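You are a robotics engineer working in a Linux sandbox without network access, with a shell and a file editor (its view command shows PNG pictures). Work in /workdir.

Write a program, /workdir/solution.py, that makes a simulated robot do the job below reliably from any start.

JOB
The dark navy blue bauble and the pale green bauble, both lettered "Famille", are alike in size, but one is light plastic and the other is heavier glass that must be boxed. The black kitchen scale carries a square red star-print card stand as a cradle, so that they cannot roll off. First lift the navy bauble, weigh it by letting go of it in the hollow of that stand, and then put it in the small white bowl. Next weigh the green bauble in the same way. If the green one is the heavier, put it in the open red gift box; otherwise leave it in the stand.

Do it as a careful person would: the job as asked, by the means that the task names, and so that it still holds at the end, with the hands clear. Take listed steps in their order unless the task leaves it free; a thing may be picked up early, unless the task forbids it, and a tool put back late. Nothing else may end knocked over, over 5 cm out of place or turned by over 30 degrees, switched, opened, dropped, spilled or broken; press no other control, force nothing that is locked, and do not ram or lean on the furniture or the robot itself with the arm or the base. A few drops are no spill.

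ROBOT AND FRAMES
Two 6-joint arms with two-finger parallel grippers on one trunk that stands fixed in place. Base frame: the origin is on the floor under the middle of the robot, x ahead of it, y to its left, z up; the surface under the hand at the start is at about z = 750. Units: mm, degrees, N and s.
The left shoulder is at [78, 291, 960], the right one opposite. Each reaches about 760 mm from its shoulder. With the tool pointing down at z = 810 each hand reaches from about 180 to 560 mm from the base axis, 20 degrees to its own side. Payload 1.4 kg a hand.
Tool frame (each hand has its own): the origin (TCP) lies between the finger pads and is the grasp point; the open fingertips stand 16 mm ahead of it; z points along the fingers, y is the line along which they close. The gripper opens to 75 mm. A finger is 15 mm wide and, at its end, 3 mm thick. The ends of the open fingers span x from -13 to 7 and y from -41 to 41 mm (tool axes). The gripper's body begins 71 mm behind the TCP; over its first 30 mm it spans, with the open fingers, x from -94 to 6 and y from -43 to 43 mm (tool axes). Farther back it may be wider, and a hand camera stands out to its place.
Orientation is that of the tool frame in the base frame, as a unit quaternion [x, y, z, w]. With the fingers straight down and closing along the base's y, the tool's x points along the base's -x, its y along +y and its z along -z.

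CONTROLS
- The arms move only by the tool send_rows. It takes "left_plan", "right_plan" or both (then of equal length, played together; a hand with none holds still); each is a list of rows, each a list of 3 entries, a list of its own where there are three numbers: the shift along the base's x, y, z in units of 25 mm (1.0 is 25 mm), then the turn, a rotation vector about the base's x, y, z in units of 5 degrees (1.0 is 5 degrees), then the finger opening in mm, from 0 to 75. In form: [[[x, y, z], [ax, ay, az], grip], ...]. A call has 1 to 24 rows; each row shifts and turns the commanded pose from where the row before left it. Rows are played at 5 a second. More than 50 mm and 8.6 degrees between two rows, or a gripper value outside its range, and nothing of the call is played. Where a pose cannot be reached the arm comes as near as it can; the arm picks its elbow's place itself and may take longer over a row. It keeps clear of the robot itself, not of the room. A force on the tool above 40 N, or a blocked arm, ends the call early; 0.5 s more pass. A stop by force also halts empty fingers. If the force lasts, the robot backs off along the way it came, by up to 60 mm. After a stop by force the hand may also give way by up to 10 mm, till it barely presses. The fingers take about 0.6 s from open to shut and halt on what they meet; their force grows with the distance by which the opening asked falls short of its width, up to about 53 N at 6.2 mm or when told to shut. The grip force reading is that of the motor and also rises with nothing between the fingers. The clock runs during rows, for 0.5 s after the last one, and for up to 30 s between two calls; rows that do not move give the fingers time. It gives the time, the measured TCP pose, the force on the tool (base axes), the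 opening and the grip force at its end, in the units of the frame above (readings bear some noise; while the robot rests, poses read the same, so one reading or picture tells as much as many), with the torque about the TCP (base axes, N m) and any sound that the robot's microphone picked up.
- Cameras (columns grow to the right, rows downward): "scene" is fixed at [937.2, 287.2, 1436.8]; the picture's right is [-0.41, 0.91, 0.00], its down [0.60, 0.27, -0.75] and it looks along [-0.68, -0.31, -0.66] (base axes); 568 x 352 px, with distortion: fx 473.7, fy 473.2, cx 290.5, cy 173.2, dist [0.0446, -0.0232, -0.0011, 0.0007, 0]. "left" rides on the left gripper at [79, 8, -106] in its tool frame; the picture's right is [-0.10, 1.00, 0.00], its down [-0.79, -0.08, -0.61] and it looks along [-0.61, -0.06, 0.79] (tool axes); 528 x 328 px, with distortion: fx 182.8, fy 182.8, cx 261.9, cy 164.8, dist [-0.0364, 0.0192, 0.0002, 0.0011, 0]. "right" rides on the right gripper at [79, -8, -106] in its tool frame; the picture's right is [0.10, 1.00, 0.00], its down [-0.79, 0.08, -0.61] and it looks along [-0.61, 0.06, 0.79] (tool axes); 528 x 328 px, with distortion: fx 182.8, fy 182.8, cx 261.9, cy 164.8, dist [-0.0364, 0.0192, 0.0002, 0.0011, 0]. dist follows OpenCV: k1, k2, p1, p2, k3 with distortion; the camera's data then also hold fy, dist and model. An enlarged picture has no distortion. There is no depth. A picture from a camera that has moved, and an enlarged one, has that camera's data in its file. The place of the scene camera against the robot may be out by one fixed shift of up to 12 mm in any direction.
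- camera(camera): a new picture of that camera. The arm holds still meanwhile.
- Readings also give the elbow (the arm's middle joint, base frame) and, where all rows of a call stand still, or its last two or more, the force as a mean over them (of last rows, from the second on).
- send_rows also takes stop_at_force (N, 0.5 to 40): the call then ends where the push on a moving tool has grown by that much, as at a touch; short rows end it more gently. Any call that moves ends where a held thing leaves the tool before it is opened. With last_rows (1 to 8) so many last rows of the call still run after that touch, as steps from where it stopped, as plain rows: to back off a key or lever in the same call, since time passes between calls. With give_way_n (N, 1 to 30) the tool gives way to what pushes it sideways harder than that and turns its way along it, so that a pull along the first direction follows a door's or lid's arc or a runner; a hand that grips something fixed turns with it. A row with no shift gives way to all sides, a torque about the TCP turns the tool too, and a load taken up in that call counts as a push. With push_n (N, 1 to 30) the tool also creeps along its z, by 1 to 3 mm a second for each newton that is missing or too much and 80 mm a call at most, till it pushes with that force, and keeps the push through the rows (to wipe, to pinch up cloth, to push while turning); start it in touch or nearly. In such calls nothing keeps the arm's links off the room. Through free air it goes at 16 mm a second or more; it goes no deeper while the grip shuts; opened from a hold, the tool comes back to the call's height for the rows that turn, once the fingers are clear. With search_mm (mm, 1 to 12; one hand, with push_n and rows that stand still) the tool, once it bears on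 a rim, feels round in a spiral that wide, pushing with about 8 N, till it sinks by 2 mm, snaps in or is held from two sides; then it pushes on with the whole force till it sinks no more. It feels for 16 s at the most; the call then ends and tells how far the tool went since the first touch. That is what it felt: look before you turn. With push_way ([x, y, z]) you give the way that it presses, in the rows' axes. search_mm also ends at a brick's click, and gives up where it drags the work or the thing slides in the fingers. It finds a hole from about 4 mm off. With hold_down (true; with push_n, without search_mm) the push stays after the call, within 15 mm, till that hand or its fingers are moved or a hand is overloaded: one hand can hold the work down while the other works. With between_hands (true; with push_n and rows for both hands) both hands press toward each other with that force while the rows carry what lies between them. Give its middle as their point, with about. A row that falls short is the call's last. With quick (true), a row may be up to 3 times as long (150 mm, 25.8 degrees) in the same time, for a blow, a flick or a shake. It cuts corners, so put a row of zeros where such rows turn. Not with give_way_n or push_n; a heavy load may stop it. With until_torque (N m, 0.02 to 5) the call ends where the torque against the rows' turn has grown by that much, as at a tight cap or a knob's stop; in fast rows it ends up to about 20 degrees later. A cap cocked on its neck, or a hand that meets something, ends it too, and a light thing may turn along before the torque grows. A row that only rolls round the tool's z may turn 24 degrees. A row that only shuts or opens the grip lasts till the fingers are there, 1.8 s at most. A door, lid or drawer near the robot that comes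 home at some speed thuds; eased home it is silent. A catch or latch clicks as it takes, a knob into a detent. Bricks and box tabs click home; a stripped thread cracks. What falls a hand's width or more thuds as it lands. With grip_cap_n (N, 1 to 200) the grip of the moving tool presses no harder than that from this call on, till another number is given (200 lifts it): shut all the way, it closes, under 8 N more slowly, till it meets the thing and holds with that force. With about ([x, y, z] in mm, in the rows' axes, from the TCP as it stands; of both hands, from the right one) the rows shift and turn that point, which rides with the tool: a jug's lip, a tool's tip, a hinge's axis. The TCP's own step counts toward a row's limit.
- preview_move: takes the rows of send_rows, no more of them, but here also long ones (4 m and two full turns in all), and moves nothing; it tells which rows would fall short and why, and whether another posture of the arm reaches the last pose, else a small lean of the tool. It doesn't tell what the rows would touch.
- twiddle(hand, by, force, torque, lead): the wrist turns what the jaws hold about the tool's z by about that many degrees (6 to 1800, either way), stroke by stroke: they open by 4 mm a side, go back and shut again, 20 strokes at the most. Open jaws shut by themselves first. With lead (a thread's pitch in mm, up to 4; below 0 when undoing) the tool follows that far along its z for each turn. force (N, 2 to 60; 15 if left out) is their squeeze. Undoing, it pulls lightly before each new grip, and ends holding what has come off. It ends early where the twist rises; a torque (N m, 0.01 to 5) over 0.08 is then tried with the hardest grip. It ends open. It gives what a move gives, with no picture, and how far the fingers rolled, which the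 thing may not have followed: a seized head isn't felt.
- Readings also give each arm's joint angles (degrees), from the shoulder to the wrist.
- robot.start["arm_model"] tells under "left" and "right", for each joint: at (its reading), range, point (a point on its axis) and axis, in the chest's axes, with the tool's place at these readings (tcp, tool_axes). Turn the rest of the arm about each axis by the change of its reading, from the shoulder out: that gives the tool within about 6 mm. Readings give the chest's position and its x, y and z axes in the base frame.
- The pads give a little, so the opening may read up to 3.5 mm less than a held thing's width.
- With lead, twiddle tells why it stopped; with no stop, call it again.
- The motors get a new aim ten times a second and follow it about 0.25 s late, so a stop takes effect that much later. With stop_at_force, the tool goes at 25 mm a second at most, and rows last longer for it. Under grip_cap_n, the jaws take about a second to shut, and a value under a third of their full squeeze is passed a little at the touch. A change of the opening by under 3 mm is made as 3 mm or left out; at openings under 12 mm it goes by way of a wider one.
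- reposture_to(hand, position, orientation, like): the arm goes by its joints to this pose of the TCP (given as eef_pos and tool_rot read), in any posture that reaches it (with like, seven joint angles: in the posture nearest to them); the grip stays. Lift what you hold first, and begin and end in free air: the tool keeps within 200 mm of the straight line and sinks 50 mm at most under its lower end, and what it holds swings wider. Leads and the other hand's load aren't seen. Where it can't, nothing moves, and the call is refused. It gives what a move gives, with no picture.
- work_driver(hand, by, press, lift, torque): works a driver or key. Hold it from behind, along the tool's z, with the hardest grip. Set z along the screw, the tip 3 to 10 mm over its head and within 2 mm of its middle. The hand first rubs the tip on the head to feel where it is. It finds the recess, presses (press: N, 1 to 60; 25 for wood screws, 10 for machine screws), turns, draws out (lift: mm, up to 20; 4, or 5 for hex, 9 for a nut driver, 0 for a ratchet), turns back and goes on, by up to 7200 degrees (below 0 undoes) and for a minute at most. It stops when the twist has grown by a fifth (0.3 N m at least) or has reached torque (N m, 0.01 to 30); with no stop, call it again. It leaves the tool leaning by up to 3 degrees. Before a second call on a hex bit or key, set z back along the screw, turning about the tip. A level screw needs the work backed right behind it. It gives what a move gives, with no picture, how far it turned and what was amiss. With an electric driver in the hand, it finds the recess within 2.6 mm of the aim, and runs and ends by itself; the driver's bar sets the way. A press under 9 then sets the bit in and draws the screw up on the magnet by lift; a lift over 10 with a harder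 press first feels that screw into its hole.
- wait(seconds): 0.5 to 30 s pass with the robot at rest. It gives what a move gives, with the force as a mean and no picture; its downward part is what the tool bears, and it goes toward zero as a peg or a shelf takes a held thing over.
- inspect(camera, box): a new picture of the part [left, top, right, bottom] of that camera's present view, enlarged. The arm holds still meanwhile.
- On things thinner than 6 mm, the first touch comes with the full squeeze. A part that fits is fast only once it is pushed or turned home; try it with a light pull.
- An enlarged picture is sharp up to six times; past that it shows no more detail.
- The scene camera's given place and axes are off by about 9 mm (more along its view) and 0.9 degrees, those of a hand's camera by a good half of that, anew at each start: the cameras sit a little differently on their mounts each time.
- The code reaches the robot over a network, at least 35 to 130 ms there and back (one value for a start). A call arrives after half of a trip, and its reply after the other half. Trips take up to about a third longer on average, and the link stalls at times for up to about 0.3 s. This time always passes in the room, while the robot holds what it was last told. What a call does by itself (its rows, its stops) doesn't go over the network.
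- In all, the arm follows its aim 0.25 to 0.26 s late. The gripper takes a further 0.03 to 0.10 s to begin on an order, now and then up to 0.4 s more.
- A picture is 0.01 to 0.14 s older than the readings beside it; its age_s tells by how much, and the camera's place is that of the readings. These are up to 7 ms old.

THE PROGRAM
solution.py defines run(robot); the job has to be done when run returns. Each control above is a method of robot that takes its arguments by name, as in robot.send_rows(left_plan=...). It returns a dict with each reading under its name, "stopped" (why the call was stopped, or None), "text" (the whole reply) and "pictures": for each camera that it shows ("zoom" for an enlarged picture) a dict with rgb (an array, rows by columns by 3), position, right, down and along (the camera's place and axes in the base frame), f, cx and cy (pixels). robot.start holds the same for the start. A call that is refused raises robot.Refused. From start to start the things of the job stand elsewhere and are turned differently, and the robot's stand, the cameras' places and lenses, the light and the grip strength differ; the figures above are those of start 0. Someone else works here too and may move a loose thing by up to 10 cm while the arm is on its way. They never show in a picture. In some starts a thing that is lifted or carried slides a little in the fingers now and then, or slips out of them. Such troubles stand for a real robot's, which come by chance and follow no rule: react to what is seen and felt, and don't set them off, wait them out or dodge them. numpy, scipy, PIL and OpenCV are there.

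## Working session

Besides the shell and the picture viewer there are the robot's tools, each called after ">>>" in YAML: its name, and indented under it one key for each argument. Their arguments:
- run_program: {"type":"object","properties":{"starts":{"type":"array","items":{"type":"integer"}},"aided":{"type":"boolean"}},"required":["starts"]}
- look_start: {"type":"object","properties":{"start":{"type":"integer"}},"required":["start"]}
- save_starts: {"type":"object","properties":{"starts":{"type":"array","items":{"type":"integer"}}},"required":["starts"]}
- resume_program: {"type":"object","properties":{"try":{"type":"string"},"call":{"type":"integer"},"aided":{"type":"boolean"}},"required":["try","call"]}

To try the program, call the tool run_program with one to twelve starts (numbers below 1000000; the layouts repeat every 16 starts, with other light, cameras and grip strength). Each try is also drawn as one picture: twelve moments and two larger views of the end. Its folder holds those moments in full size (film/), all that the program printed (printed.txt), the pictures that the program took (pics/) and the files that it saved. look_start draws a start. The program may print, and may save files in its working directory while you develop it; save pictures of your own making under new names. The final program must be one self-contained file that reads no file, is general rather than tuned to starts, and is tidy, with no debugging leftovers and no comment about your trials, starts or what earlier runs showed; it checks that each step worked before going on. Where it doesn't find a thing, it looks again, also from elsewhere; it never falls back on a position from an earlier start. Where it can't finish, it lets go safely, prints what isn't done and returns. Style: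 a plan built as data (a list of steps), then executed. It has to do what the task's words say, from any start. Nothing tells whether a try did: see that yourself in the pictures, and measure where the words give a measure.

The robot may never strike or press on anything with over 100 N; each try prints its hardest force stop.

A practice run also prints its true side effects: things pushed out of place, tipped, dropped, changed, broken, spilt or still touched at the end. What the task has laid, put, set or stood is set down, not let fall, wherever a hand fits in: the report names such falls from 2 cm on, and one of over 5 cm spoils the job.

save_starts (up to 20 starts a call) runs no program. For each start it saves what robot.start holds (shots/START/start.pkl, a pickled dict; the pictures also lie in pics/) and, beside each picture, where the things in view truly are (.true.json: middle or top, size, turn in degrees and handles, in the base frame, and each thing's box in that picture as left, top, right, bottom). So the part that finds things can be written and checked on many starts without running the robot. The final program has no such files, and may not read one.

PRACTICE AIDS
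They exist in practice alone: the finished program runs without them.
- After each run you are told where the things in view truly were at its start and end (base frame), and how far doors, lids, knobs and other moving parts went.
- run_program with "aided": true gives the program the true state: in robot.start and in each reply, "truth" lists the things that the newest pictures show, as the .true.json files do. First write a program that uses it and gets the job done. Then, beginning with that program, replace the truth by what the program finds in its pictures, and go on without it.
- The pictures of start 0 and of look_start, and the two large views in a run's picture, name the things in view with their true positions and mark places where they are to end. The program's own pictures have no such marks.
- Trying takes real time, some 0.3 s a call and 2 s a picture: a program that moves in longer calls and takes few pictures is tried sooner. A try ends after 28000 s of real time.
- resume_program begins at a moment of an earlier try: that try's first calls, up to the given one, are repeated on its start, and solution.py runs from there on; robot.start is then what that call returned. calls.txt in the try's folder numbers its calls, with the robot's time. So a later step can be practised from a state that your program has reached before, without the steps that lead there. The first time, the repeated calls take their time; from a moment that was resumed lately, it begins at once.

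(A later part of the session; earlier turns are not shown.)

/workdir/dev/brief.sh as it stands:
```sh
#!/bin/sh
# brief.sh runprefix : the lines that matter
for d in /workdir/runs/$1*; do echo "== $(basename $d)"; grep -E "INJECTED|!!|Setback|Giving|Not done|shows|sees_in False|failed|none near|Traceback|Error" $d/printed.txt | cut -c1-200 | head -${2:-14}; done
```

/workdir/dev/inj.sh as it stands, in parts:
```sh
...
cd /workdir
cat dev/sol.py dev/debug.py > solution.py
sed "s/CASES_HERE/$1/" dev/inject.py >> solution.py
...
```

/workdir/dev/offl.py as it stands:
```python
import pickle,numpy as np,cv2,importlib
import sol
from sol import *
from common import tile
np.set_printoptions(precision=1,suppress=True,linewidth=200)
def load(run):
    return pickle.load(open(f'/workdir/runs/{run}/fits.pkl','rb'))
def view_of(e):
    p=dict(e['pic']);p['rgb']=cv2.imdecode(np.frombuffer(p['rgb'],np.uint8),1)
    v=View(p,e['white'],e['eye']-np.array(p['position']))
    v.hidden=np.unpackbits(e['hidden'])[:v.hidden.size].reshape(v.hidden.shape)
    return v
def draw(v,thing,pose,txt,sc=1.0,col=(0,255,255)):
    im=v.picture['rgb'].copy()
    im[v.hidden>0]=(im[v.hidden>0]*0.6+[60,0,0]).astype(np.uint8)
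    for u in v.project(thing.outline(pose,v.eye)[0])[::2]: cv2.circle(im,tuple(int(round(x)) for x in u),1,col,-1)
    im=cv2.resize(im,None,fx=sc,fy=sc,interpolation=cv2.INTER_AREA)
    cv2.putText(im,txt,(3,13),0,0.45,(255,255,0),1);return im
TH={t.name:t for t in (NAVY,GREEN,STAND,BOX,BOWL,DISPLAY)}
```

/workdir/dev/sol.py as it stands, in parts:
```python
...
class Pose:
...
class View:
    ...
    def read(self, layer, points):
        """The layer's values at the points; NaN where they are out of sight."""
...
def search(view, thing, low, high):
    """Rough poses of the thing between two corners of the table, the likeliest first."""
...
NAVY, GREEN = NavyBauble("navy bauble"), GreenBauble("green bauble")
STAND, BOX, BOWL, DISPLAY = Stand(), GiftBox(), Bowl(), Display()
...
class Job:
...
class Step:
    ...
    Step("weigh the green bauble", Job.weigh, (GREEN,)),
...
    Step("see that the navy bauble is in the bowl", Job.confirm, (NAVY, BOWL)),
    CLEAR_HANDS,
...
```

>>> run_program:
  starts: [777432,685305,968730,557387,32012,882781,489854,815263]

```text
start 777432: the program ran to its end; ended at 299 s after 281 calls; force stops 0; side effects: none; picture: runs/038_start777432/film.png
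truly, at the start (base frame, mm): bauble middle [441.0, -46.0, 814.0], turned -27.0 degrees; red star-print card stand top [281.0, 81.0, 785.0], turned -93.0 degrees; bead bowl top [273.0, 263.0, 754.0], turned -29.0 degrees; bauble middle [542.0, -45.0, 801.0], turned -32.0 degrees; gift box top [248.0, -101.0, 754.0], turned 79.0 degrees; bauble cap middle [343.0, -579.0, 830.0], turned -56.0 degrees; bauble cap middle [449.0, -531.0, 831.0], turned -60.0 degrees; bauble middle [329.0, -572.0, 797.0], turned -56.0 degrees; bauble middle [441.0, -515.0, 797.0], turned -60.0 degrees; speckled card stand middle [339.0, -560.0, 761.0], turned -89.0 degrees; acrylic disc middle [300.0, -456.0, 751.0], turned -70.0 degrees; speckled card stand middle [452.0, -501.0, 761.0], turned -88.0 degrees; weighing bowl middle [273.0, 263.0, 774.0], turned -29.0 degrees; bauble cap middle [445.0, -662.0, 831.0], turned -66.0 degrees; acrylic disc middle [369.0, -391.0, 751.0], turned -62.0 degrees; bauble cap middle [342.0, -695.0, 831.0], turned -64.0 degrees
truly, at the end (base frame, mm): bauble middle [272.0, 263.0, 784.0], turned -15.0 degrees; red star-print card stand top [278.0, 82.0, 785.0], turned -93.0 degrees; bead bowl top [274.0, 264.0, 754.0], turned -27.0 degrees; bauble middle [248.0, -93.0, 783.0], turned 15.0 degrees; gift box top [248.0, -101.0, 754.0], turned 78.0 degrees; bauble cap middle [281.0, 299.0, 786.0], turned -15.0 degrees; christmas disc price card middle [277.0, -234.0, 787.0], turned -72.0 degrees; weighing bowl middle [274.0, 264.0, 774.0], turned -27.0 degrees; acrylic disc middle [267.0, -353.0, 751.0], turned -60.0 degrees; acrylic disc middle [344.0, -287.0, 751.0], turned -52.0 degrees; acrylic disc middle [369.0, -391.0, 751.0], turned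 -62.0 degrees; bauble middle [454.0, -303.0, 789.0], turned -36.0 degrees; acrylic disc middle [300.0, -456.0, 751.0], turned -70.0 degrees; bauble cap middle [476.0, -273.0, 795.0], turned -36.0 degrees; wooden peg middle [163.0, -413.0, 746.0], turned -90.0 degrees; bauble middle [453.0, -223.0, 790.0], turned -33.0 degrees
truly, parts that move: kitchen scale tare button slides from 0 (shut) to 2 (open) mm: -0 at the start, -0 to -0 on the way, -0 at the end

start 685305: the program ran to its end; ended at 322 s after 304 calls; force stops 0; side effects: none; picture: runs/038_start685305/film.png
truly, at the start (base frame, mm): bauble middle [491.0, -46.0, 814.0], turned -27.0 degrees; red star-print card stand top [331.0, 81.0, 785.0], turned -93.0 degrees; bead bowl top [327.0, 247.0, 754.0], turned 152.0 degrees; bauble middle [592.0, -45.0, 801.0], turned -32.0 degrees; gift box top [295.0, -106.0, 754.0], turned -166.0 degrees; gift box middle [295.0, -106.0, 786.0], turned -166.0 degrees; christmas disc price card middle [327.0, -234.0, 787.0], turned -72.0 degrees; star-print card stand middle [331.0, 81.0, 781.0], turned -90.0 degrees; weighing bowl middle [327.0, 247.0, 774.0], turned 152.0 degrees; kitchen scale middle [313.0, 80.0, 761.0], turned -90.0 degrees; kitchen scale tare button middle [227.0, 26.0, 774.0], slid to -0.0 (shut 0.0, open 2.0); bauble cap middle [507.0, -15.0, 823.0], turned -27.0 degrees; bauble middle [503.0, -223.0, 790.0], turned -33.0 degrees; acrylic disc middle [394.0, -287.0, 751.0], turned -52.0 degrees; bauble middle [520.0, -153.0, 787.0], turned -32.0 degrees; bauble cap middle [523.0, -193.0, 797.0], turned -33.0 degrees
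truly, at the end (base frame, mm): bauble middle [325.0, 250.0, 785.0], turned -27.0 degrees; red star-print card stand top [331.0, 82.0, 785.0], turned -93.0 degrees; bead bowl top [327.0, 247.0, 754.0], turned 152.0 degrees; bauble middle [289.0, -105.0, 782.0], turned 41.0 degrees; gift box top [294.0, -107.0, 754.0], turned -166.0 degrees; bauble cap middle [340.0, 282.0, 796.0], turned -27.0 degrees; christmas disc price card middle [327.0, -234.0, 787.0], turned -72.0 degrees; weighing bowl middle [327.0, 247.0, 774.0], turned 152.0 degrees; acrylic disc middle [317.0, -353.0, 751.0], turned -60.0 degrees; wooden peg middle [213.0, -413.0, 746.0], turned -90.0 degrees; acrylic disc middle [394.0, -287.0, 751.0], turned -52.0 degrees; acrylic disc middle [350.0, -456.0, 751.0], turned -70.0 degrees; acrylic disc middle [419.0, -391.0, 751.0], turned -62.0 degrees; bauble middle [504.0, -303.0, 789.0], turned -36.0 degrees; gift box middle [294.0, -107.0, 786.0], turned -166.0 degrees; bauble middle [503.0, -223.0, 790.0], turned -33.0 degrees
truly, parts that move: kitchen scale tare button slides from 0 (shut) to 2 (open) mm: -0 at the start, -0 to -0 on the way, -0 at the end

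start 968730: the program ran to its end; ended at 318 s after 324 calls; force stops 0; side effects: none; picture: runs/038_start968730/film.png
truly, at the start (base frame, mm): bauble middle [491.0, -47.0, 814.0], turned -27.0 degrees; red star-print card stand top [331.0, 81.0, 785.0], turned -93.0 degrees; bead bowl top [365.0, 238.0, 754.0], turned -8.0 degrees; bauble middle [592.0, -45.0, 801.0], turned -32.0 degrees; gift box top [318.0, -87.0, 754.0], turned 25.0 degrees; gift box middle [318.0, -87.0, 786.0], turned 25.0 degrees; christmas disc price card middle [327.0, -234.0, 787.0], turned -72.0 degrees; kitchen scale tare button middle [227.0, 26.0, 774.0], slid to -0.0 (shut 0.0, open 2.0); star-print card stand middle [331.0, 81.0, 781.0], turned -90.0 degrees; bauble cap middle [507.0, -15.0, 823.0], turned -27.0 degrees; kitchen scale middle [313.0, 80.0, 761.0], turned -90.0 degrees; bauble middle [520.0, -153.0, 787.0], turned -32.0 degrees; weighing bowl middle [365.0, 238.0, 774.0], turned -8.0 degrees; bauble cap middle [523.0, -193.0, 797.0], turned -33.0 degrees; bauble cap middle [538.0, -123.0, 794.0], turned -32.0 degrees; bauble middle [503.0, -223.0, 790.0], turned -33.0 degrees
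truly, at the end (base frame, mm): bauble middle [364.0, 241.0, 785.0], turned -26.0 degrees; red star-print card stand top [331.0, 84.0, 784.0], turned -93.0 degrees; bead bowl top [364.0, 239.0, 754.0], turned -7.0 degrees; bauble middle [333.0, -76.0, 782.0], turned -33.0 degrees; gift box top [318.0, -87.0, 754.0], turned 25.0 degrees; bauble cap middle [379.0, 273.0, 795.0], turned -26.0 degrees; christmas disc price card middle [327.0, -234.0, 787.0], turned -72.0 degrees; acrylic disc middle [317.0, -353.0, 751.0], turned -60.0 degrees; weighing bowl middle [364.0, 239.0, 774.0], turned -7.0 degrees; wooden peg middle [213.0, -413.0, 746.0], turned -90.0 degrees; acrylic disc middle [394.0, -287.0, 751.0], turned -52.0 degrees; acrylic disc middle [350.0, -456.0, 751.0], turned -70.0 degrees; acrylic disc middle [419.0, -391.0, 751.0], turned -62.0 degrees; bauble middle [504.0, -303.0, 789.0], turned -36.0 degrees; bauble middle [503.0, -223.0, 790.0], turned -33.0 degrees; bauble cap middle [526.0, -273.0, 795.0], turned -36.0 degrees
truly, parts that move: kitchen scale tare button slides from 0 (shut) to 2 (open) mm: -0 at the start, -0 to -0 on the way, -0 at the end

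start 557387: the program ran to its end; ended at 316 s after 308 calls; force stops 0; side effects: none; picture: runs/038_start557387/film.png
truly, at the start (base frame, mm): bauble middle [491.0, -47.0, 814.0], turned -27.0 degrees; red star-print card stand top [331.0, 81.0, 785.0], turned -93.0 degrees; bead bowl top [322.0, 248.0, 754.0], turned 44.0 degrees; bauble middle [592.0, -45.0, 801.0], turned -32.0 degrees; gift box top [344.0, -99.0, 754.0], turned -74.0 degrees; gift box middle [344.0, -99.0, 786.0], turned -74.0 degrees; christmas disc price card middle [327.0, -234.0, 787.0], turned -72.0 degrees; star-print card stand middle [331.0, 81.0, 781.0], turned -90.0 degrees; kitchen scale middle [313.0, 80.0, 761.0], turned -90.0 degrees; kitchen scale tare button middle [227.0, 26.0, 774.0], slid to -0.0 (shut 0.0, open 2.0); bauble cap middle [507.0, -15.0, 823.0], turned -27.0 degrees; weighing bowl middle [322.0, 248.0, 774.0], turned 44.0 degrees; bauble middle [520.0, -153.0, 787.0], turned -32.0 degrees; bauble middle [503.0, -223.0, 790.0], turned -33.0 degrees; bauble cap middle [523.0, -193.0, 797.0], turned -33.0 degrees; bauble cap middle [538.0, -123.0, 794.0], turned -32.0 degrees
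truly, at the end (base frame, mm): bauble middle [315.0, 246.0, 783.0], turned -13.0 degrees; red star-print card stand top [329.0, 87.0, 784.0], turned -93.0 degrees; bead bowl top [321.0, 249.0, 754.0], turned 44.0 degrees; bauble middle [357.0, -92.0, 782.0], turned -44.0 degrees; gift box top [344.0, -99.0, 754.0], turned -74.0 degrees; christmas disc price card middle [327.0, -234.0, 787.0], turned -72.0 degrees; bauble cap middle [325.0, 279.0, 772.0], turned -13.0 degrees; weighing bowl middle [321.0, 249.0, 774.0], turned 44.0 degrees; acrylic disc middle [317.0, -353.0, 751.0], turned -60.0 degrees; acrylic disc middle [394.0, -287.0, 751.0], turned -52.0 degrees; wooden peg middle [213.0, -413.0, 746.0], turned -90.0 degrees; acrylic disc middle [350.0, -456.0, 751.0], turned -70.0 degrees; acrylic disc middle [419.0, -391.0, 751.0], turned -62.0 degrees; bauble middle [504.0, -303.0, 789.0], turned -36.0 degrees; bauble middle [503.0, -223.0, 790.0], turned -33.0 degrees; bauble cap middle [526.0, -273.0, 795.0], turned -36.0 degrees
truly, parts that move: kitchen scale tare button slides from 0 (shut) to 2 (open) mm: -0 at the start, -0 to -0 on the way, -0 at the end

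start 32012: the program ran to its end; ended at 348 s after 344 calls; force stops 0; side effects: none; picture: runs/038_start32012/film.png
truly, at the start (base frame, mm): bauble middle [541.0, -47.0, 814.0], turned -27.0 degrees; red star-print card stand top [381.0, 81.0, 785.0], turned -93.0 degrees; bead bowl top [385.0, 264.0, 754.0], turned -5.0 degrees; bauble middle [642.0, -45.0, 801.0], turned -32.0 degrees; gift box top [362.0, -91.0, 754.0], turned -36.0 degrees; star-print card stand middle [381.0, 81.0, 781.0], turned -90.0 degrees; kitchen scale middle [363.0, 80.0, 761.0], turned -90.0 degrees; kitchen scale tare button middle [277.0, 26.0, 774.0], slid to -0.0 (shut 0.0, open 2.0); weighing bowl middle [385.0, 264.0, 774.0], turned -5.0 degrees; gift box middle [362.0, -91.0, 786.0], turned -36.0 degrees; christmas disc price card middle [377.0, -234.0, 787.0], turned -72.0 degrees; bauble middle [549.0, 70.0, 786.0], turned -25.0 degrees; bauble cap middle [564.0, 101.0, 795.0], turned -25.0 degrees; bauble cap middle [557.0, -15.0, 823.0], turned -27.0 degrees; acrylic disc middle [444.0, -287.0, 751.0], turned -52.0 degrees; bauble middle [570.0, -153.0, 787.0], turned -32.0 degrees
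truly, at the end (base frame, mm): bauble middle [382.0, 265.0, 784.0], turned -27.0 degrees; red star-print card stand top [379.0, 87.0, 784.0], turned -93.0 degrees; bead bowl top [384.0, 265.0, 754.0], turned -4.0 degrees; bauble middle [363.0, -87.0, 782.0], turned -14.0 degrees; bauble cap middle [399.0, 298.0, 791.0], turned -27.0 degrees; christmas disc price card middle [377.0, -234.0, 787.0], turned -72.0 degrees; weighing bowl middle [384.0, 265.0, 774.0], turned -4.0 degrees; acrylic disc middle [367.0, -353.0, 751.0], turned -60.0 degrees; wooden peg middle [263.0, -413.0, 746.0], turned -90.0 degrees; acrylic disc middle [444.0, -287.0, 751.0], turned -52.0 degrees; acrylic disc middle [400.0, -456.0, 751.0], turned -70.0 degrees; acrylic disc middle [469.0, -391.0, 751.0], turned -62.0 degrees; eighteen euro price card middle [335.0, -548.0, 753.0], turned -86.0 degrees; gift box middle [362.0, -91.0, 786.0], turned -36.0 degrees; star-print card stand middle [379.0, 87.0, 781.0], turned -90.0 degrees; bauble middle [554.0, -303.0, 789.0], turned -36.0 degrees
truly, parts that move: kitchen scale tare button slides from 0 (shut) to 2 (open) mm: -0 at the start, -0 to -0 on the way, -0 at the end

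start 882781: the program ran to its end; ended at 290 s after 288 calls; force stops 0; side effects: none; picture: runs/038_start882781/film.png
truly, at the start (base frame, mm): bauble middle [491.0, 4.0, 814.0], turned -27.0 degrees; red star-print card stand top [331.0, 131.0, 785.0], turned -93.0 degrees; bead bowl top [281.0, 339.0, 754.0], turned -121.0 degrees; bauble middle [592.0, 5.0, 801.0], turned -32.0 degrees; gift box top [281.0, -46.0, 754.0], turned -84.0 degrees; bauble cap middle [393.0, -529.0, 830.0], turned -56.0 degrees; bauble middle [379.0, -522.0, 797.0], turned -56.0 degrees; acrylic disc middle [350.0, -406.0, 751.0], turned -70.0 degrees; eighteen euro price card middle [285.0, -498.0, 753.0], turned -86.0 degrees; wooden peg middle [213.0, -363.0, 746.0], turned -90.0 degrees; speckled card stand middle [389.0, -510.0, 761.0], turned -89.0 degrees; acrylic disc middle [317.0, -303.0, 751.0], turned -60.0 degrees; bauble cap middle [499.0, -481.0, 831.0], turned -60.0 degrees; acrylic disc middle [419.0, -341.0, 751.0], turned -62.0 degrees; star-print card stand middle [331.0, 131.0, 781.0], turned -90.0 degrees; bauble middle [491.0, -465.0, 797.0], turned -60.0 degrees
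truly, at the end (base frame, mm): bauble middle [275.0, 339.0, 783.0], turned -16.0 degrees; red star-print card stand top [329.0, 132.0, 785.0], turned -93.0 degrees; bead bowl top [282.0, 340.0, 754.0], turned -121.0 degrees; bauble middle [280.0, -29.0, 782.0], turned 25.0 degrees; weighing bowl middle [282.0, 340.0, 774.0], turned -121.0 degrees; acrylic disc middle [317.0, -303.0, 751.0], turned -60.0 degrees; wooden peg middle [213.0, -363.0, 746.0], turned -90.0 degrees; christmas disc price card middle [327.0, -184.0, 787.0], turned -72.0 degrees; acrylic disc middle [350.0, -406.0, 751.0], turned -70.0 degrees; acrylic disc middle [419.0, -341.0, 751.0], turned -62.0 degrees; acrylic disc middle [394.0, -237.0, 751.0], turned -52.0 degrees; bauble cap middle [393.0, -529.0, 830.0], turned -56.0 degrees; eighteen euro price card middle [285.0, -498.0, 753.0], turned -86.0 degrees; bauble middle [379.0, -522.0, 797.0], turned -56.0 degrees; star-print card stand middle [329.0, 132.0, 781.0], turned -90.0 degrees; kitchen scale middle [313.0, 130.0, 761.0], turned -90.0 degrees
truly, parts that move: kitchen scale tare button slides from 0 (shut) to 2 (open) mm: -0 at the start, -0 to -0 on the way, -0 at the end

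start 489854: the program ran to its end; ended at 317 s after 319 calls; force stops 0; side effects: none; picture: runs/038_start489854/film.png
truly, at the start (base frame, mm): bauble middle [541.0, 3.0, 814.0], turned -27.0 degrees; red star-print card stand top [381.0, 131.0, 785.0], turned -93.0 degrees; bead bowl top [344.0, 315.0, 754.0], turned -136.0 degrees; bauble middle [642.0, 5.0, 801.0], turned -32.0 degrees; gift box top [332.0, -63.0, 754.0], turned 79.0 degrees; gift box middle [332.0, -63.0, 786.0], turned 79.0 degrees; christmas disc price card middle [377.0, -184.0, 787.0], turned -72.0 degrees; weighing bowl middle [344.0, 315.0, 774.0], turned -136.0 degrees; star-print card stand middle [381.0, 131.0, 781.0], turned -90.0 degrees; kitchen scale middle [363.0, 130.0, 761.0], turned -90.0 degrees; kitchen scale tare button middle [277.0, 76.0, 774.0], slid to -0.0 (shut 0.0, open 2.0); acrylic disc middle [444.0, -237.0, 751.0], turned -52.0 degrees; acrylic disc middle [367.0, -303.0, 751.0], turned -60.0 degrees; bauble middle [553.0, -173.0, 790.0], turned -33.0 degrees; bauble cap middle [573.0, -143.0, 797.0], turned -33.0 degrees; bauble middle [570.0, -103.0, 787.0], turned -32.0 degrees
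truly, at the end (base frame, mm): bauble middle [343.0, 315.0, 784.0], turned -23.0 degrees; red star-print card stand top [380.0, 134.0, 784.0], turned -93.0 degrees; bead bowl top [344.0, 317.0, 754.0], turned -139.0 degrees; bauble middle [340.0, -69.0, 782.0], turned -83.0 degrees; bauble cap middle [356.0, 349.0, 779.0], turned -23.0 degrees; weighing bowl middle [344.0, 317.0, 774.0], turned -139.0 degrees; wooden peg middle [263.0, -363.0, 746.0], turned -90.0 degrees; acrylic disc middle [367.0, -303.0, 751.0], turned -60.0 degrees; christmas disc price card middle [377.0, -184.0, 787.0], turned -72.0 degrees; acrylic disc middle [400.0, -406.0, 751.0], turned -70.0 degrees; eighteen euro price card middle [335.0, -498.0, 753.0], turned -86.0 degrees; star-print card stand middle [380.0, 134.0, 781.0], turned -90.0 degrees; acrylic disc middle [444.0, -237.0, 751.0], turned -52.0 degrees; acrylic disc middle [469.0, -341.0, 751.0], turned -62.0 degrees; bauble cap middle [443.0, -529.0, 830.0], turned -56.0 degrees; kitchen scale middle [363.0, 130.0, 761.0], turned -90.0 degrees
truly, parts that move: kitchen scale tare button slides from 0 (shut) to 2 (open) mm: -0 at the start, -0 to -0 on the way, -0 at the end

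start 815263: the program ran to its end; ended at 319 s after 298 calls; force stops 0; side effects: none; picture: runs/038_start815263/film.png
truly, at the start (base frame, mm): bauble middle [541.0, -47.0, 814.0], turned -27.0 degrees; red star-print card stand top [381.0, 81.0, 785.0], turned -93.0 degrees; bead bowl top [339.0, 288.0, 754.0], turned -158.0 degrees; bauble middle [642.0, -45.0, 801.0], turned -32.0 degrees; gift box top [376.0, -106.0, 754.0], turned -1.0 degrees; gift box middle [376.0, -106.0, 786.0], turned -1.0 degrees; weighing bowl middle [339.0, 288.0, 774.0], turned -158.0 degrees; star-print card stand middle [381.0, 81.0, 781.0], turned -90.0 degrees; christmas disc price card middle [377.0, -234.0, 787.0], turned -72.0 degrees; kitchen scale middle [363.0, 80.0, 761.0], turned -90.0 degrees; kitchen scale tare button middle [277.0, 26.0, 774.0], slid to -0.0 (shut 0.0, open 2.0); bauble cap middle [564.0, 101.0, 795.0], turned -25.0 degrees; bauble middle [549.0, 70.0, 786.0], turned -25.0 degrees; acrylic disc middle [444.0, -287.0, 751.0], turned -52.0 degrees; bauble cap middle [557.0, -15.0, 823.0], turned -27.0 degrees; acrylic disc middle [367.0, -353.0, 751.0], turned -60.0 degrees
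truly, at the end (base frame, mm): bauble middle [339.0, 290.0, 785.0], turned -28.0 degrees; red star-print card stand top [378.0, 85.0, 784.0], turned -93.0 degrees; bead bowl top [339.0, 288.0, 754.0], turned -158.0 degrees; bauble middle [377.0, -105.0, 782.0], turned -52.0 degrees; gift box top [376.0, -106.0, 754.0], turned -1.0 degrees; bauble cap middle [355.0, 321.0, 795.0], turned -28.0 degrees; weighing bowl middle [339.0, 288.0, 774.0], turned -158.0 degrees; christmas disc price card middle [377.0, -234.0, 787.0], turned -72.0 degrees; acrylic disc middle [367.0, -353.0, 751.0], turned -60.0 degrees; wooden peg middle [263.0, -413.0, 746.0], turned -90.0 degrees; acrylic disc middle [444.0, -287.0, 751.0], turned -52.0 degrees; acrylic disc middle [400.0, -456.0, 751.0], turned -70.0 degrees; acrylic disc middle [469.0, -391.0, 751.0], turned -62.0 degrees; gift box middle [376.0, -106.0, 786.0], turned -1.0 degrees; eighteen euro price card middle [335.0, -548.0, 753.0], turned -86.0 degrees; star-print card stand middle [378.0, 85.0, 781.0], turned -90.0 degrees
truly, parts that move: kitchen scale tare button slides from 0 (shut) to 2 (open) mm: -0 at the start, -0 to -0 on the way, -0 at the end
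```

```bash
cd /workdir; sh dev/brief.sh 038; python dev/gstat.py 038; grep -h "fingers" runs/03[78]_*/printed.txt | grep -o "/[0-9.]*$" | tr -d / | sort -n | tail -5
```

```text
== 038_start32012
With the navy bauble the scale shows 24 g.
   !! 198 204.0 stopped in row 9 (right hand): the held thing left the tool; the commanded pose is now the measured one []
Setback while trying to lay the green bauble in the stand: stopped in row 9 (right hand): the held thing left the tool; the commanded pose is now the measured one.
With the green bauble the scale shows 28 g.
== 038_start489854
With the navy bauble the scale shows 24 g.
With the green bauble the scale shows 28 g.
== 038_start557387
With the navy bauble the scale shows 24 g.
With the green bauble the scale shows 28 g.
== 038_start685305
With the navy bauble the scale shows 24 g.
With the green bauble the scale shows 28 g.
== 038_start777432
With the navy bauble the scale shows 24 g.
With the green bauble the scale shows 28 g.
== 038_start815263
With the navy bauble the scale shows 24 g.
With the green bauble the scale shows 28 g.
== 038_start882781
With the navy bauble the scale shows 24 g.
With the green bauble the scale shows 28 g.
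== 038_start968730
With the navy bauble the scale shows 24 g.
With the green bauble the scale shows 28 g.
navy 16 track [-3.8 -0.2  6.7] [0.8 0.9 0.9] first [-3.  -0.   5.3  6.8] [1.6 0.4 1.7 0.5] last [-2.4 -0.   5.9  6.7] [1.7 0.4 2.  0.5]
  z first [ 2.7  3.9  4.   4.2  4.5  4.5  4.9  5.   5.1  5.1  5.4  5.4  5.8  6.4  6.9 10.8]
  z last [ 2.7  4.4  4.4  4.5  4.6  5.1  5.1  5.4  5.7  6.1  6.4  6.8  7.   7.1  7.3 12.3]
  min force [5.4 5.6 5.9 6.  6.2 6.2 6.2 6.2 6.3 6.4 6.5 6.5 6.8 6.9 6.9 7. ]
green 16 track [-3.7  0.1  7.2] [1.  1.  1.2] first [-4.1  0.4  7.1  6.9] [2.4 0.7 1.8 0.6] last [-2.8  0.2  6.4  6.5] [3.1 0.9 2.8 0.6]
  z first [ 4.1  4.2  5.1  6.2  6.3  6.4  6.6  6.9  6.9  7.3  7.4  7.9  8.9  9.3  9.6 11.1]
  z last [ 1.2  3.2  3.6  3.6  5.5  5.5  5.8  5.9  6.4  7.3  7.4  7.6  8.   8.7 10.5 12.9]
  min force [4.7 5.5 5.8 6.  6.1 6.2 6.2 6.4 6.4 6.6 6.7 6.9 6.9 7.  7.1 7.3]
038_start489854 navy [-3.9, 0.8, 8.8] -1 0 11 | -1 1 11 | -0 0 12 | -1 1 12 F 5.6
038_start489854 green [-2.6, -0.4, 6.3] -2 1 7 | -0 1 10 | 1 1 11 | 1 1 10 F 5.5
038_start489854 green [-1.7, 0.7, 8.1] -3 -0 10 | -2 1 9 | -3 0 6 F 6.4
038_start685305 green [-4.7, 2.8, 7.2] -6 -0 7 | -5 -0 7 | 1 -1 8 | 0 -1 9 F 6.2
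038_start882781 green [-5.4, 1.4, 6.5] -8 1 7 | -8 1 7 | -7 2 4 F 7.1
038_start968730 green [-2.1, -1.7, 8.0] 0 0 9 | 0 1 10 | 2 0 6 | 2 0 6 | 3 0 6 F 6.1
038_start968730 green [-4.2, 0.5, 6.7] -6 1 11 | -6 0 10 | -8 1 13 F 6.7
7.6
7.8
7.9
8.0
8.1
```

View /workdir/runs/038_start777432/film.png

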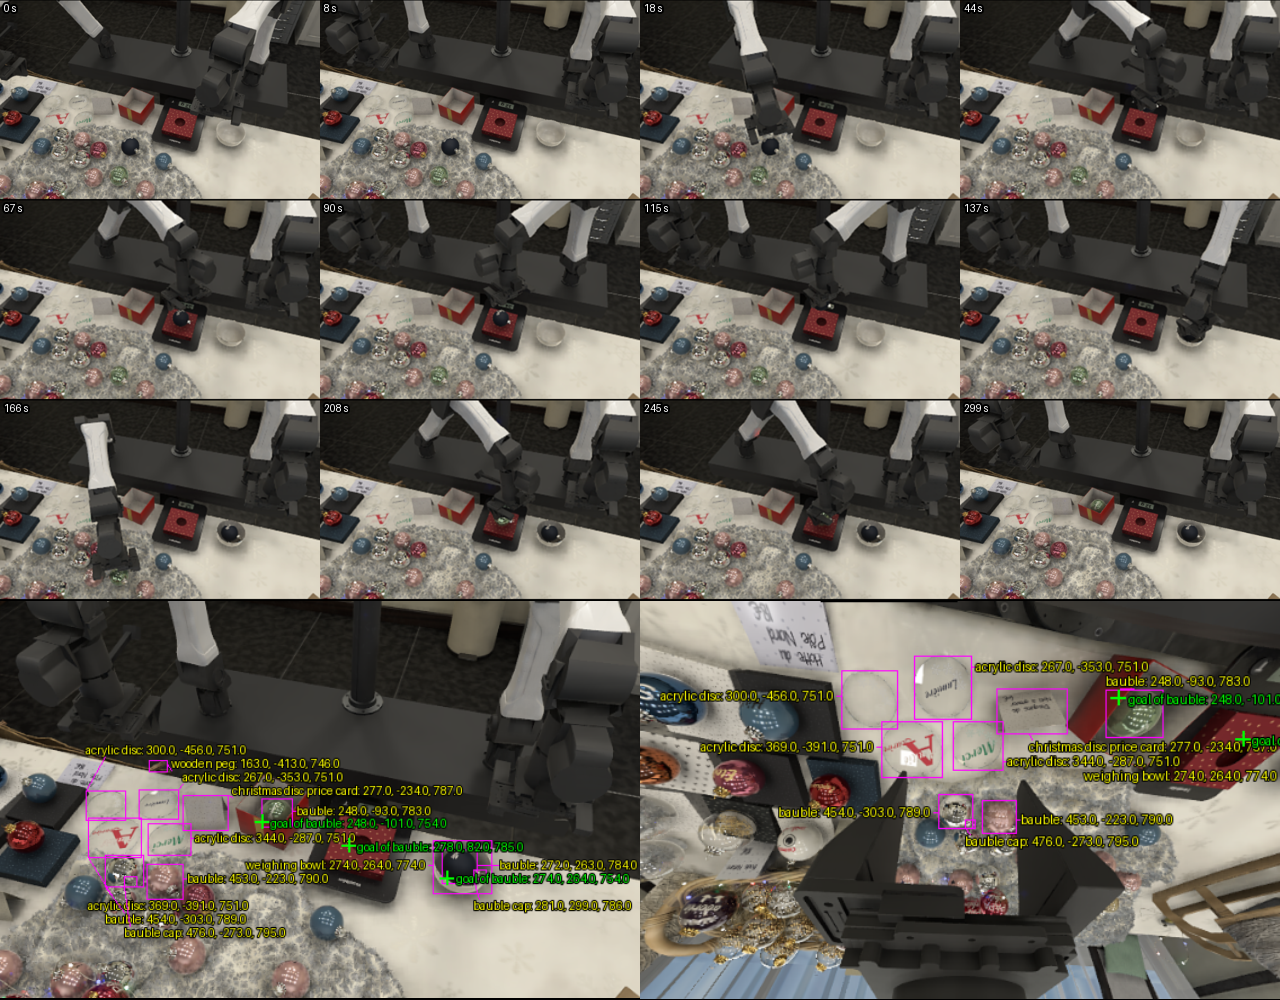

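```bash
cd /workdir; grep -n -B24 -A32 "!! 198" runs/038_start32012/printed.txt | cut -c1-190; grep -n -B3 -A6 "20[34]\.[0-9]" runs/038_start32012/calls.txt | cut -c1-250 | head -40; ls runs/038_start32012/pics | grep png | sed -n '/^2[0-4]/p' | tr '\n' ' '
```

```text
73-       glide [ 0.  0. 48.] -> [ -6  0 -46] [ 1  0 -24] [ 0  0 -12] [0 0 0] lead [ 2.5 -0.7  6.7]
74-   sees_in True [ -2.3  -1.8 -16.1]
75-Done: put the navy bauble in the bowl.
76-   survey green bauble [656. -46. 802.]
77-   posture right [584.5 -76.5 802. ] (23, 30)
78-   [157 159.7] spot r green bau [641.3 -46.1 790.9] sup 0.99 tool [-24.8   7.5 150.1] true None
79-   posture right [641.3 -46.1 790.9] (24, 42)
80-   [161 161.7] spot r green bau [641.6 -45.5 792.8] sup 0.99 tool [ 17.6   2.7 126.2] true None
81-       glide [ 22.6  12.8 -62.1] -> [-18 -9 62] [-13 -7 38] [-11 -6 21] [-5 -3 12] [-1 -1 -1] lead [ 2.5  2.4 -1.9]
82-   [167 169.4] track r green bau [649.5 -41.3 790. ] sup 0.93 tool [-9.8  1.2 70.3] true None
83-       glide [ 8.3  4.9 -2. ] -> [3 1 2] [2 2 1] [-1 0 -4] [-1 0 -4] lead [0.1 0.1 2.2]
84-   [172 174.5] track r green bau [650.  -41.8 791. ] sup 0.94 tool [-8.  -1.3 59.8] true None
85-       glide [ 1.6 -0.7  4.7] -> [-2 0 -4] [0 0 1] lead [2.  0.1 4.7]
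86-   [175 177.0] track r green bau [649.4 -42.8 790.9] sup 0.93 tool [-2.7 -0.7 62.6] true None
87-       glide [ 19.6   7.8 -25.5] -> [-12 -4 27] [-8 -3 7] [2 1 2] [ 1 0 -1] lead [-0.8 -2.1 -5.7]
88-   [180 182.7] track r green bau [648.9 -44.8 793.7] sup 0.98 tool [-4.3 -1.5 25.4] true None
89-       glide [ 11.8   3.5 -13. ] -> [-8 -2 6] [1 1 2] [1 1 1] lead [-1.  -3.1 -7.3]
90-   [184 186.8] track r green bau [648.7 -44.7 795.1] sup 0.99 tool [-3.5  0.1  6.3] true None
91-       fingers 67.0 -> 67.0/0.1
92-       fingers 64.8 -> 64.0/0.0       fingers 61.8 -> 61.0/0.0       fingers 58.8 -> 59.1/6.9
93-     grasp [-4.   0.6  4.2] fit [-4.   0.6  4.2] sup 1.00 gap 59.1 ff 6.9
94-       glide [ 0.  0. 48.] -> [ -2 -1 -47] [ -4 -2 -36] [ 1 0 -8] [ 0 0 -5] [ 0 0 -1] lead [ 2.9  0.4 17.1]
95-     grasp [-4.7  1.   5. ] fit [-4.7  1.   5. ] sup 0.99 gap 59.1 ff 6.4
96-   posture right [378.3  77.7 791.1] (24, 18)
97:   !! 198 204.0 stopped in row 9 (right hand): the held thing left the tool; the commanded pose is now the measured one []
98-Setback while trying to lay the green bauble in the stand: stopped in row 9 (right hand): the held thing left the tool; the commanded pose is now the measured one.
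99-   posture right [378.3  77.7 791.1] (24, 18)
100-   [203 207.5] spot r red card  [375.4  82.7 789.4] sup 0.99 off [ -3.2 -15.8 114.4]
101-   posture right [375.7  84.8 818.3] (24, 20)
102-   [207 209.1] spot r red card  [375.8  81.7 790.5] sup 1.00 off [-11.7 -10.4 102.8]
103-       glide [ 11.7  10.4 -46.8] -> [-9 -7 47] [-4 -2 27] [-4 -2 12] [-1 0 -2] [-1 0 -2] [0 1 1] lead [ 2.3 -2.1 -3.4]
104-     grasp [-1.9  0.2  0.9] fit [-1.9  0.2  0.9] sup 1.00 gap 58.9 ff 4.7
105-   [215 217.6] track r red card  [378.8  80.6 791.2] sup 1.00 off [-5.8  2.3 59.6]
106-       glide [ 5.8 -2.3 -3.6] -> [ 0 -3 0] [ 1 0 -1] lead [ 1.6  1.1 -2.6]
107-     grasp [-1.6  0.4  1.3] fit [-1.6  0.4  1.3] sup 1.00 gap 58.9 ff 4.9
108-   [219 220.3] track r red card  [377.9  81.5 791.3] sup 1.00 off [ 2.  -0.7 54.6]
109-       glide [ -2.    0.7 -14.6] -> [3 2 5] [-1 -1 -4] [-1 -1 -3] [1 1 2] lead [-0.2  1.5 -2.5]
110-     grasp [-1.7  0.4  1.2] fit [-1.7  0.4  1.2] sup 1.00 gap 58.9 ff 5.0
111-   [225 225.6] track r red card  [377.2  82.7 791.1] sup 1.00 off [ 1.6  0.3 42.5]
112-       glide [ -1.6  -0.3 -11.5] -> [1 1 4] [ 0 0 -1] lead [-1.7  0.1 -6.1]
113-   [228 228.4] track r red card  [377.1  83.2 790.9] sup 1.00 off [ 0.1  0.2 30.5]
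114-       glide [-0.1 -0.2 -1.5] -> [0 0 1] lead [-1.6 -0.2 -7. ]
115-       fingers 75.0 -> 74.8/0.3
116-       glide [ 0.  0. 48.] -> [ -2 -3 -46] [ -2 -2 -30] [ 1  1 -11] [ 0 1 -1] lead [ 1.   2.9 10.7]
117-   sees_in True [-1.5 -2.1 28.4]
118-Done: lay the green bauble in the stand.
119-   posture right [337.1  84.2 819.9] (54, 16)
120-   posture right [337.1  34.2 819.9] (50, 14)
121-With the green bauble the scale shows 28 g.
122-Done: weigh the green bauble.
123-   posture right [376.   83.8 818.5] (51, 20)
124-   [257 254.2] spot r green bau [378.5  82.5 814.4] sup 1.00 tool [ 23.8  -4.8 106.8] true None
125-   posture right [378.5  82.5 814.4] (24, 20)
126-   [261 256.9] spot r green bau [376.7  83.9 815.6] sup 0.99 tool [ 26.3   2.3 101.7] true None
127-       glide [-14.5  -3.8 -47.3] -> [11 4 33] [ 8 1 19] [3 0 9] [0 1 2] lead [1.2 1.1 5.8]
128-   [266 262.6] track r green bau [380.   85.5 811.4] sup 0.99 tool [-6.9  0.  69.2] true None
129-       glide [ 4.5  2.  -5.4] -> [-2 -1 6] [1 2 4] [2 3 2] [-1 -1 -6] lead [ 1.6 -1.5  0. ]
195-195 201.4 s send_rows
196-196 201.5 s inspect
197-197 201.6 s preview_move
198:198 204.0 s send_rows
199:199 204.1 s preview_move
200-200 205.3 s send_rows
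201-201 207.5 s send_rows
202-202 207.6 s camera
203-203 207.8 s inspect
204-204 207.9 s preview_move
205-205 209.1 s send_rows
200_zoom.png 206_zoom.png 210_zoom.png 216_zoom.png 223_zoom.png 230_right.png 231_zoom.png 234_right.png 235_zoom.png 243_zoom.png 244_zoom.png 247_zoom.png 248_zoom.png 
```

```bash
cd /workdir/dev; cat > t_sl.py <<'E'
from offl import *
L=load('038_start32012')
ims=[]
for e in L:
    if e['thing']=='green bauble' and 185<=e['call']<=226:
        v=view_of(e); im=draw(v,GREEN,Pose(*e['pose']),f"{e['call']} {e['sup']:.2f}")
        ims.append(cv2.resize(im,(528,330)))
ims=ims[:6]
while len(ims)%3: ims.append(np.zeros_like(ims[0]))
cv2.imwrite('m1.png',np.vstack([np.hstack(ims[i:i+3]) for i in range(0,len(ims),3)])[...,::-1])
E
python t_sl.py
```

```text
(no output)
```

View /workdir/dev/m1.png

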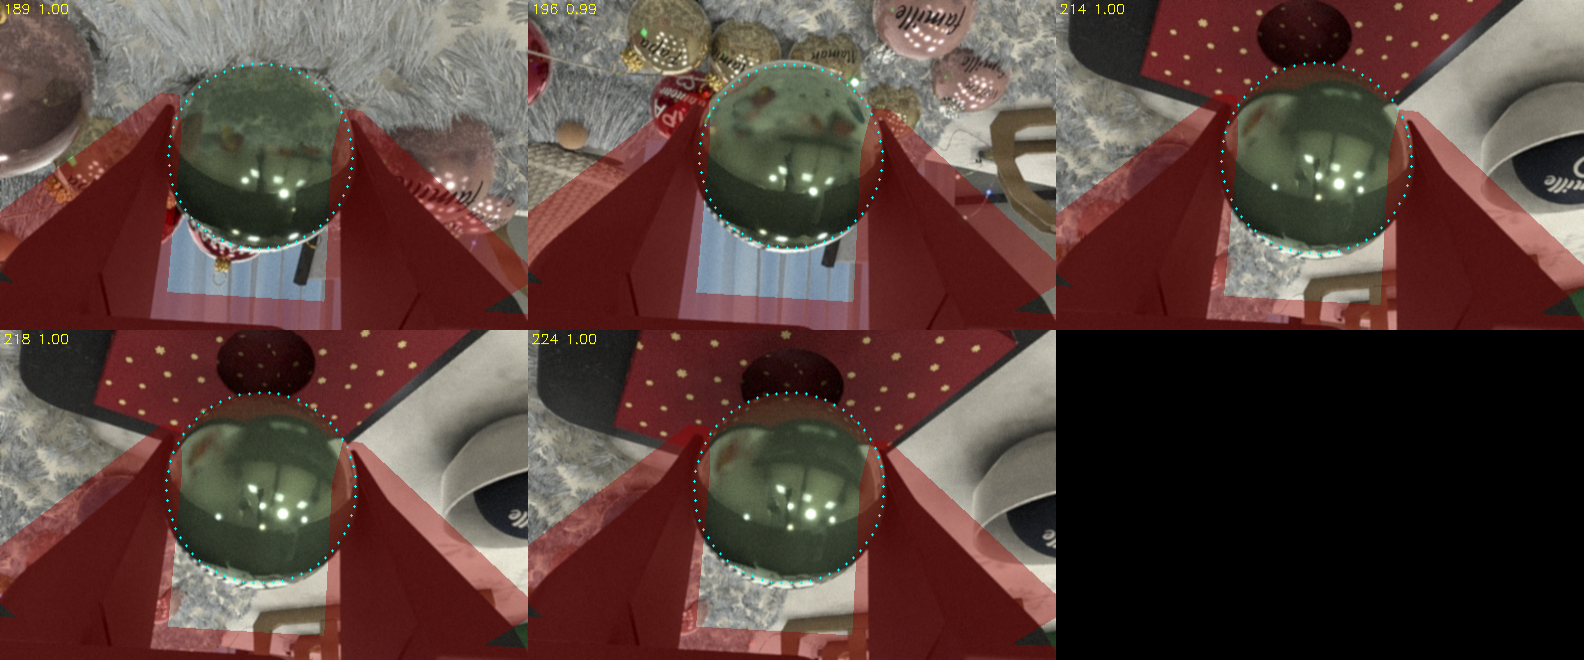

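```bash
cd /workdir; grep -c "fingers 66.0" runs/03[3-8]_*/printed.txt | grep -v ":0"; grep -h -A2 "fingers 66.0" runs/03[3-8]_*/printed.txt | cut -c1-160 | head; grep -l "left the tool" runs/0*/printed.txt; python - <<'E'
p='dev/sol.py'; s=open(p).read()
def rep(a,b):
    global s
    assert s.count(a)==1,a
    s=s.replace(a,b)
rep('''    Step("put the green bauble, if heavier, in the box", Job.put, (GREEN, BOX), Job.green_is_heavier),
    Step("leave the green bauble, if not, in the stand", Job.confirm, (GREEN, STAND), Job.green_is_not_heavier),
''','''    Step("put the green bauble in the box if it is the heavier", Job.put, (GREEN, BOX),
         only_if=Job.green_is_heavier),
    Step("leave the green bauble in the stand if it is not the heavier", Job.confirm, (GREEN, STAND),
         only_if=Job.green_is_not_heavier),
''')
open(p,'w').write(s)
import ast,re,collections
t=ast.parse(s)
defs=set()
for n in ast.walk(t):
    if isinstance(n,(ast.FunctionDef,ast.ClassDef)): defs.add(n.name)
    if isinstance(n,ast.Name) and isinstance(n.ctx,ast.Store): defs.add(n.id)
    if isinstance(n,ast.Attribute) and isinstance(n.ctx,ast.Store): defs.add(n.attr)
    if isinstance(n,ast.alias): defs.add(n.asname or n.name)
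used={n.id for n in ast.walk(t) if isinstance(n,ast.Name) and isinstance(n.ctx,ast.Load)}|{n.attr for n in ast.walk(t) if isinstance(n,ast.Attribute) and isinstance(n.ctx,ast.Load)}
print('unused',defs-used, 'longest',max(map(len,s.splitlines())))
print([l for l in s.splitlines() if re.search(r'open\(|pickle|truth|debug|trial run|start \d|TODO',l)])
E
```

```text
runs/005_start14/printed.txt
runs/005_start3/printed.txt
runs/012_start3/printed.txt
runs/012_start7/printed.txt
runs/013_start3/printed.txt
runs/015_start3/printed.txt
runs/016_start3/printed.txt
runs/030_start13/printed.txt
runs/035_start0/printed.txt
runs/037_start779410/printed.txt
runs/038_start32012/printed.txt
unused {'run', '_', '__init__'} longest 120
[]
```

```bash
cd /workdir; grep -n -B12 -A22 "!!.*left the tool" runs/037_start779410/printed.txt | cut -c1-190; for r in runs/03[3-8]_*; do n=$(grep -c "Setback" $r/printed.txt); [ $n -gt 0 ] && echo $r $n; done; grep -B3 -A3 "!!.*left the tool" runs/035_start0/printed.txt | cut -c1-170
```

```text
151-       glide [-0.   4.  -2.2] -> [ 0 -2 -3] [1 1 0] lead [ 0.6 -1.4 -2.1]
152-   [293 296.7] track r green bau [331.7  90.6 814.6] sup 0.99 tool [-1.5  1.2  6.2] true None
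153-       glide [-3.  -0.   0.6] -> [2 1 0] [-1 -1 -3] [-2 -2 -3] [1 1 3] lead [ 0.8 -0.4  0.9]
154-   [298 301.5] track r green bau [331.5  90.4 814.9] sup 1.00 tool [-1.9 -1.1  9.7] true None
155-       glide [-0.8 -1.6 -2.7] -> [1 2 3] [ 0 0 -1] lead [ 0.1 -1.9 -0.6]
156-   [301 303.9] track r green bau [332.1  90.7 814.5] sup 1.00 tool [-5.  -0.   6.9] true None
157-       fingers 67.0 -> 67.0/0.0
158-       fingers 64.8 -> 64.0/0.1       fingers 61.8 -> 61.0/0.0       fingers 58.8 -> 59.2/6.4
159-     grasp [-8.7  1.   4.3] fit [-8.7  1.   4.3] sup 1.00 gap 59.2 ff 6.4
160-       glide [ 0.  0. 48.] -> [ -1 -2 -44] [ 0  0 -25] [ 0  0 -13] [0 0 1] lead [ 1.7  1.8 11.4]
161-     grasp [-7.8  0.3  3.4] fit [-7.8  0.3  3.4] sup 1.00 gap 59.2 ff 6.9
162-   posture right [ 330. -108.  822.] (25, 14)
163:   !! 314 319.0 stopped in row 10 (right hand): the held thing left the tool; the commanded pose is now the measured one []
164-Setback while trying to put the green bauble, if heavier, in the box: stopped in row 10 (right hand): the held thing left the tool; the commanded pose is now the measured one.
165-   posture right [ 330. -108.  822.] (25, 14)
166-   [318 320.2] spot r gift box [ 348.8 -101.3  819.4] sup 1.00 off [-11.   -2.6 103.2]
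167-   posture right [ 348.7 -101.6  793.4] (-6, 14)
168-   [322 323.0] spot r gift box [ 349.7 -101.3  818.5] sup 1.00 off [  6.3  -1.2 103. ]
169-       glide [ -6.3   1.2 -57. ] -> [ 6 0 46] [ 4 -1 30] [ 2 -1 14] [1 0 0] lead [-1.9 -0.7 -4.5]
170-     grasp [-7.4 -0.2  0.9] fit [-7.4 -0.2  0.9] sup 1.00 gap 58.8 ff 3.9
171-   [328 329.0] track r gift box [347.9 -98.6 819.1] sup 1.00 off [ 1.1 -2.1 47.6]
172-       glide [ -1.1   2.1 -35.6] -> [ 0 -1 23] [ 0 -1 12] [1 1 0] lead [-2.4 -1.6 -4.3]
173-   [332 333.3] track r gift box [347.5 -97.8 820. ] sup 1.00 off [ 1.3  0.5 11.1]
174-       glide [ -1.3  -0.5 -21.1] -> [ 0 0 11] [ 0 0 -1] lead [-1.9 -0.8 -4.1]
175-   [335 336.1] track r gift box [347.5 -97.3 819.8] sup 0.97 off [  0.1  -0.4 -10.3]
176-       glide [-0.1  0.4 -8.7] -> [-1 0 0] lead [-1.2 -1.1 -4.4]
177-       fingers 62.0 -> 61.8/0.1
178-       glide [ 0.  0. 48.] -> [ -4 -3 -46] [ 0  0 -23] [ 0  0 -12] [0 0 0] lead [2.3 1.  5.3]
179-   sees_in True [ 14.   -0.3 -38.1]
180-Done: put the green bauble, if heavier, in the box.
181-   posture left [303.4 300.4 794.1] (0, 14)
182-   sees_in True [ -3.2  -4.5 -16.6]
183-Done: see that the navy bauble is in the bowl.
184-Done: take the hands clear.
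185-                                                                                                                                                                                          
runs/035_start0 2
runs/035_start1 2
runs/035_start2 6
runs/035_start5 2
runs/035_start8 2
runs/036_start13 2
runs/036_start14 1
runs/036_start2 6
runs/036_start3 6
runs/037_start779410 1
runs/037_start835412 1
runs/038_start32012 1
   [250 267.9] spot r red card  [372.3  83.9 790.5] sup 1.00 off [ -2.  -14.6 115.7] true [ -3.   -8.  117.5] at [376.   87.  791.5]
   posture right [373.6  85.2 819.5] (32, 20)
   [254 269.7] spot r red card  [373.3  84.2 790.7] sup 1.00 off [-14.3 -13.6 104.8] true [-15.   -8.  106.5] at [376.   87.  791.5]
   !! 256 273.4 stopped in row 5 (right hand): the held thing left the tool; the commanded pose is now the measured one []
       glide [ 14.3  13.6 -48.8] -> [-10 -7 49] [-7 -5 30] lead [0. 0. 0.]
Setback while trying to lay the green bauble in the stand: stopped in row 5 (right hand): the held thing left the tool; the commanded pose is now the measured one.
   posture right [373.3  84.2 790.7] (33, 18)
```

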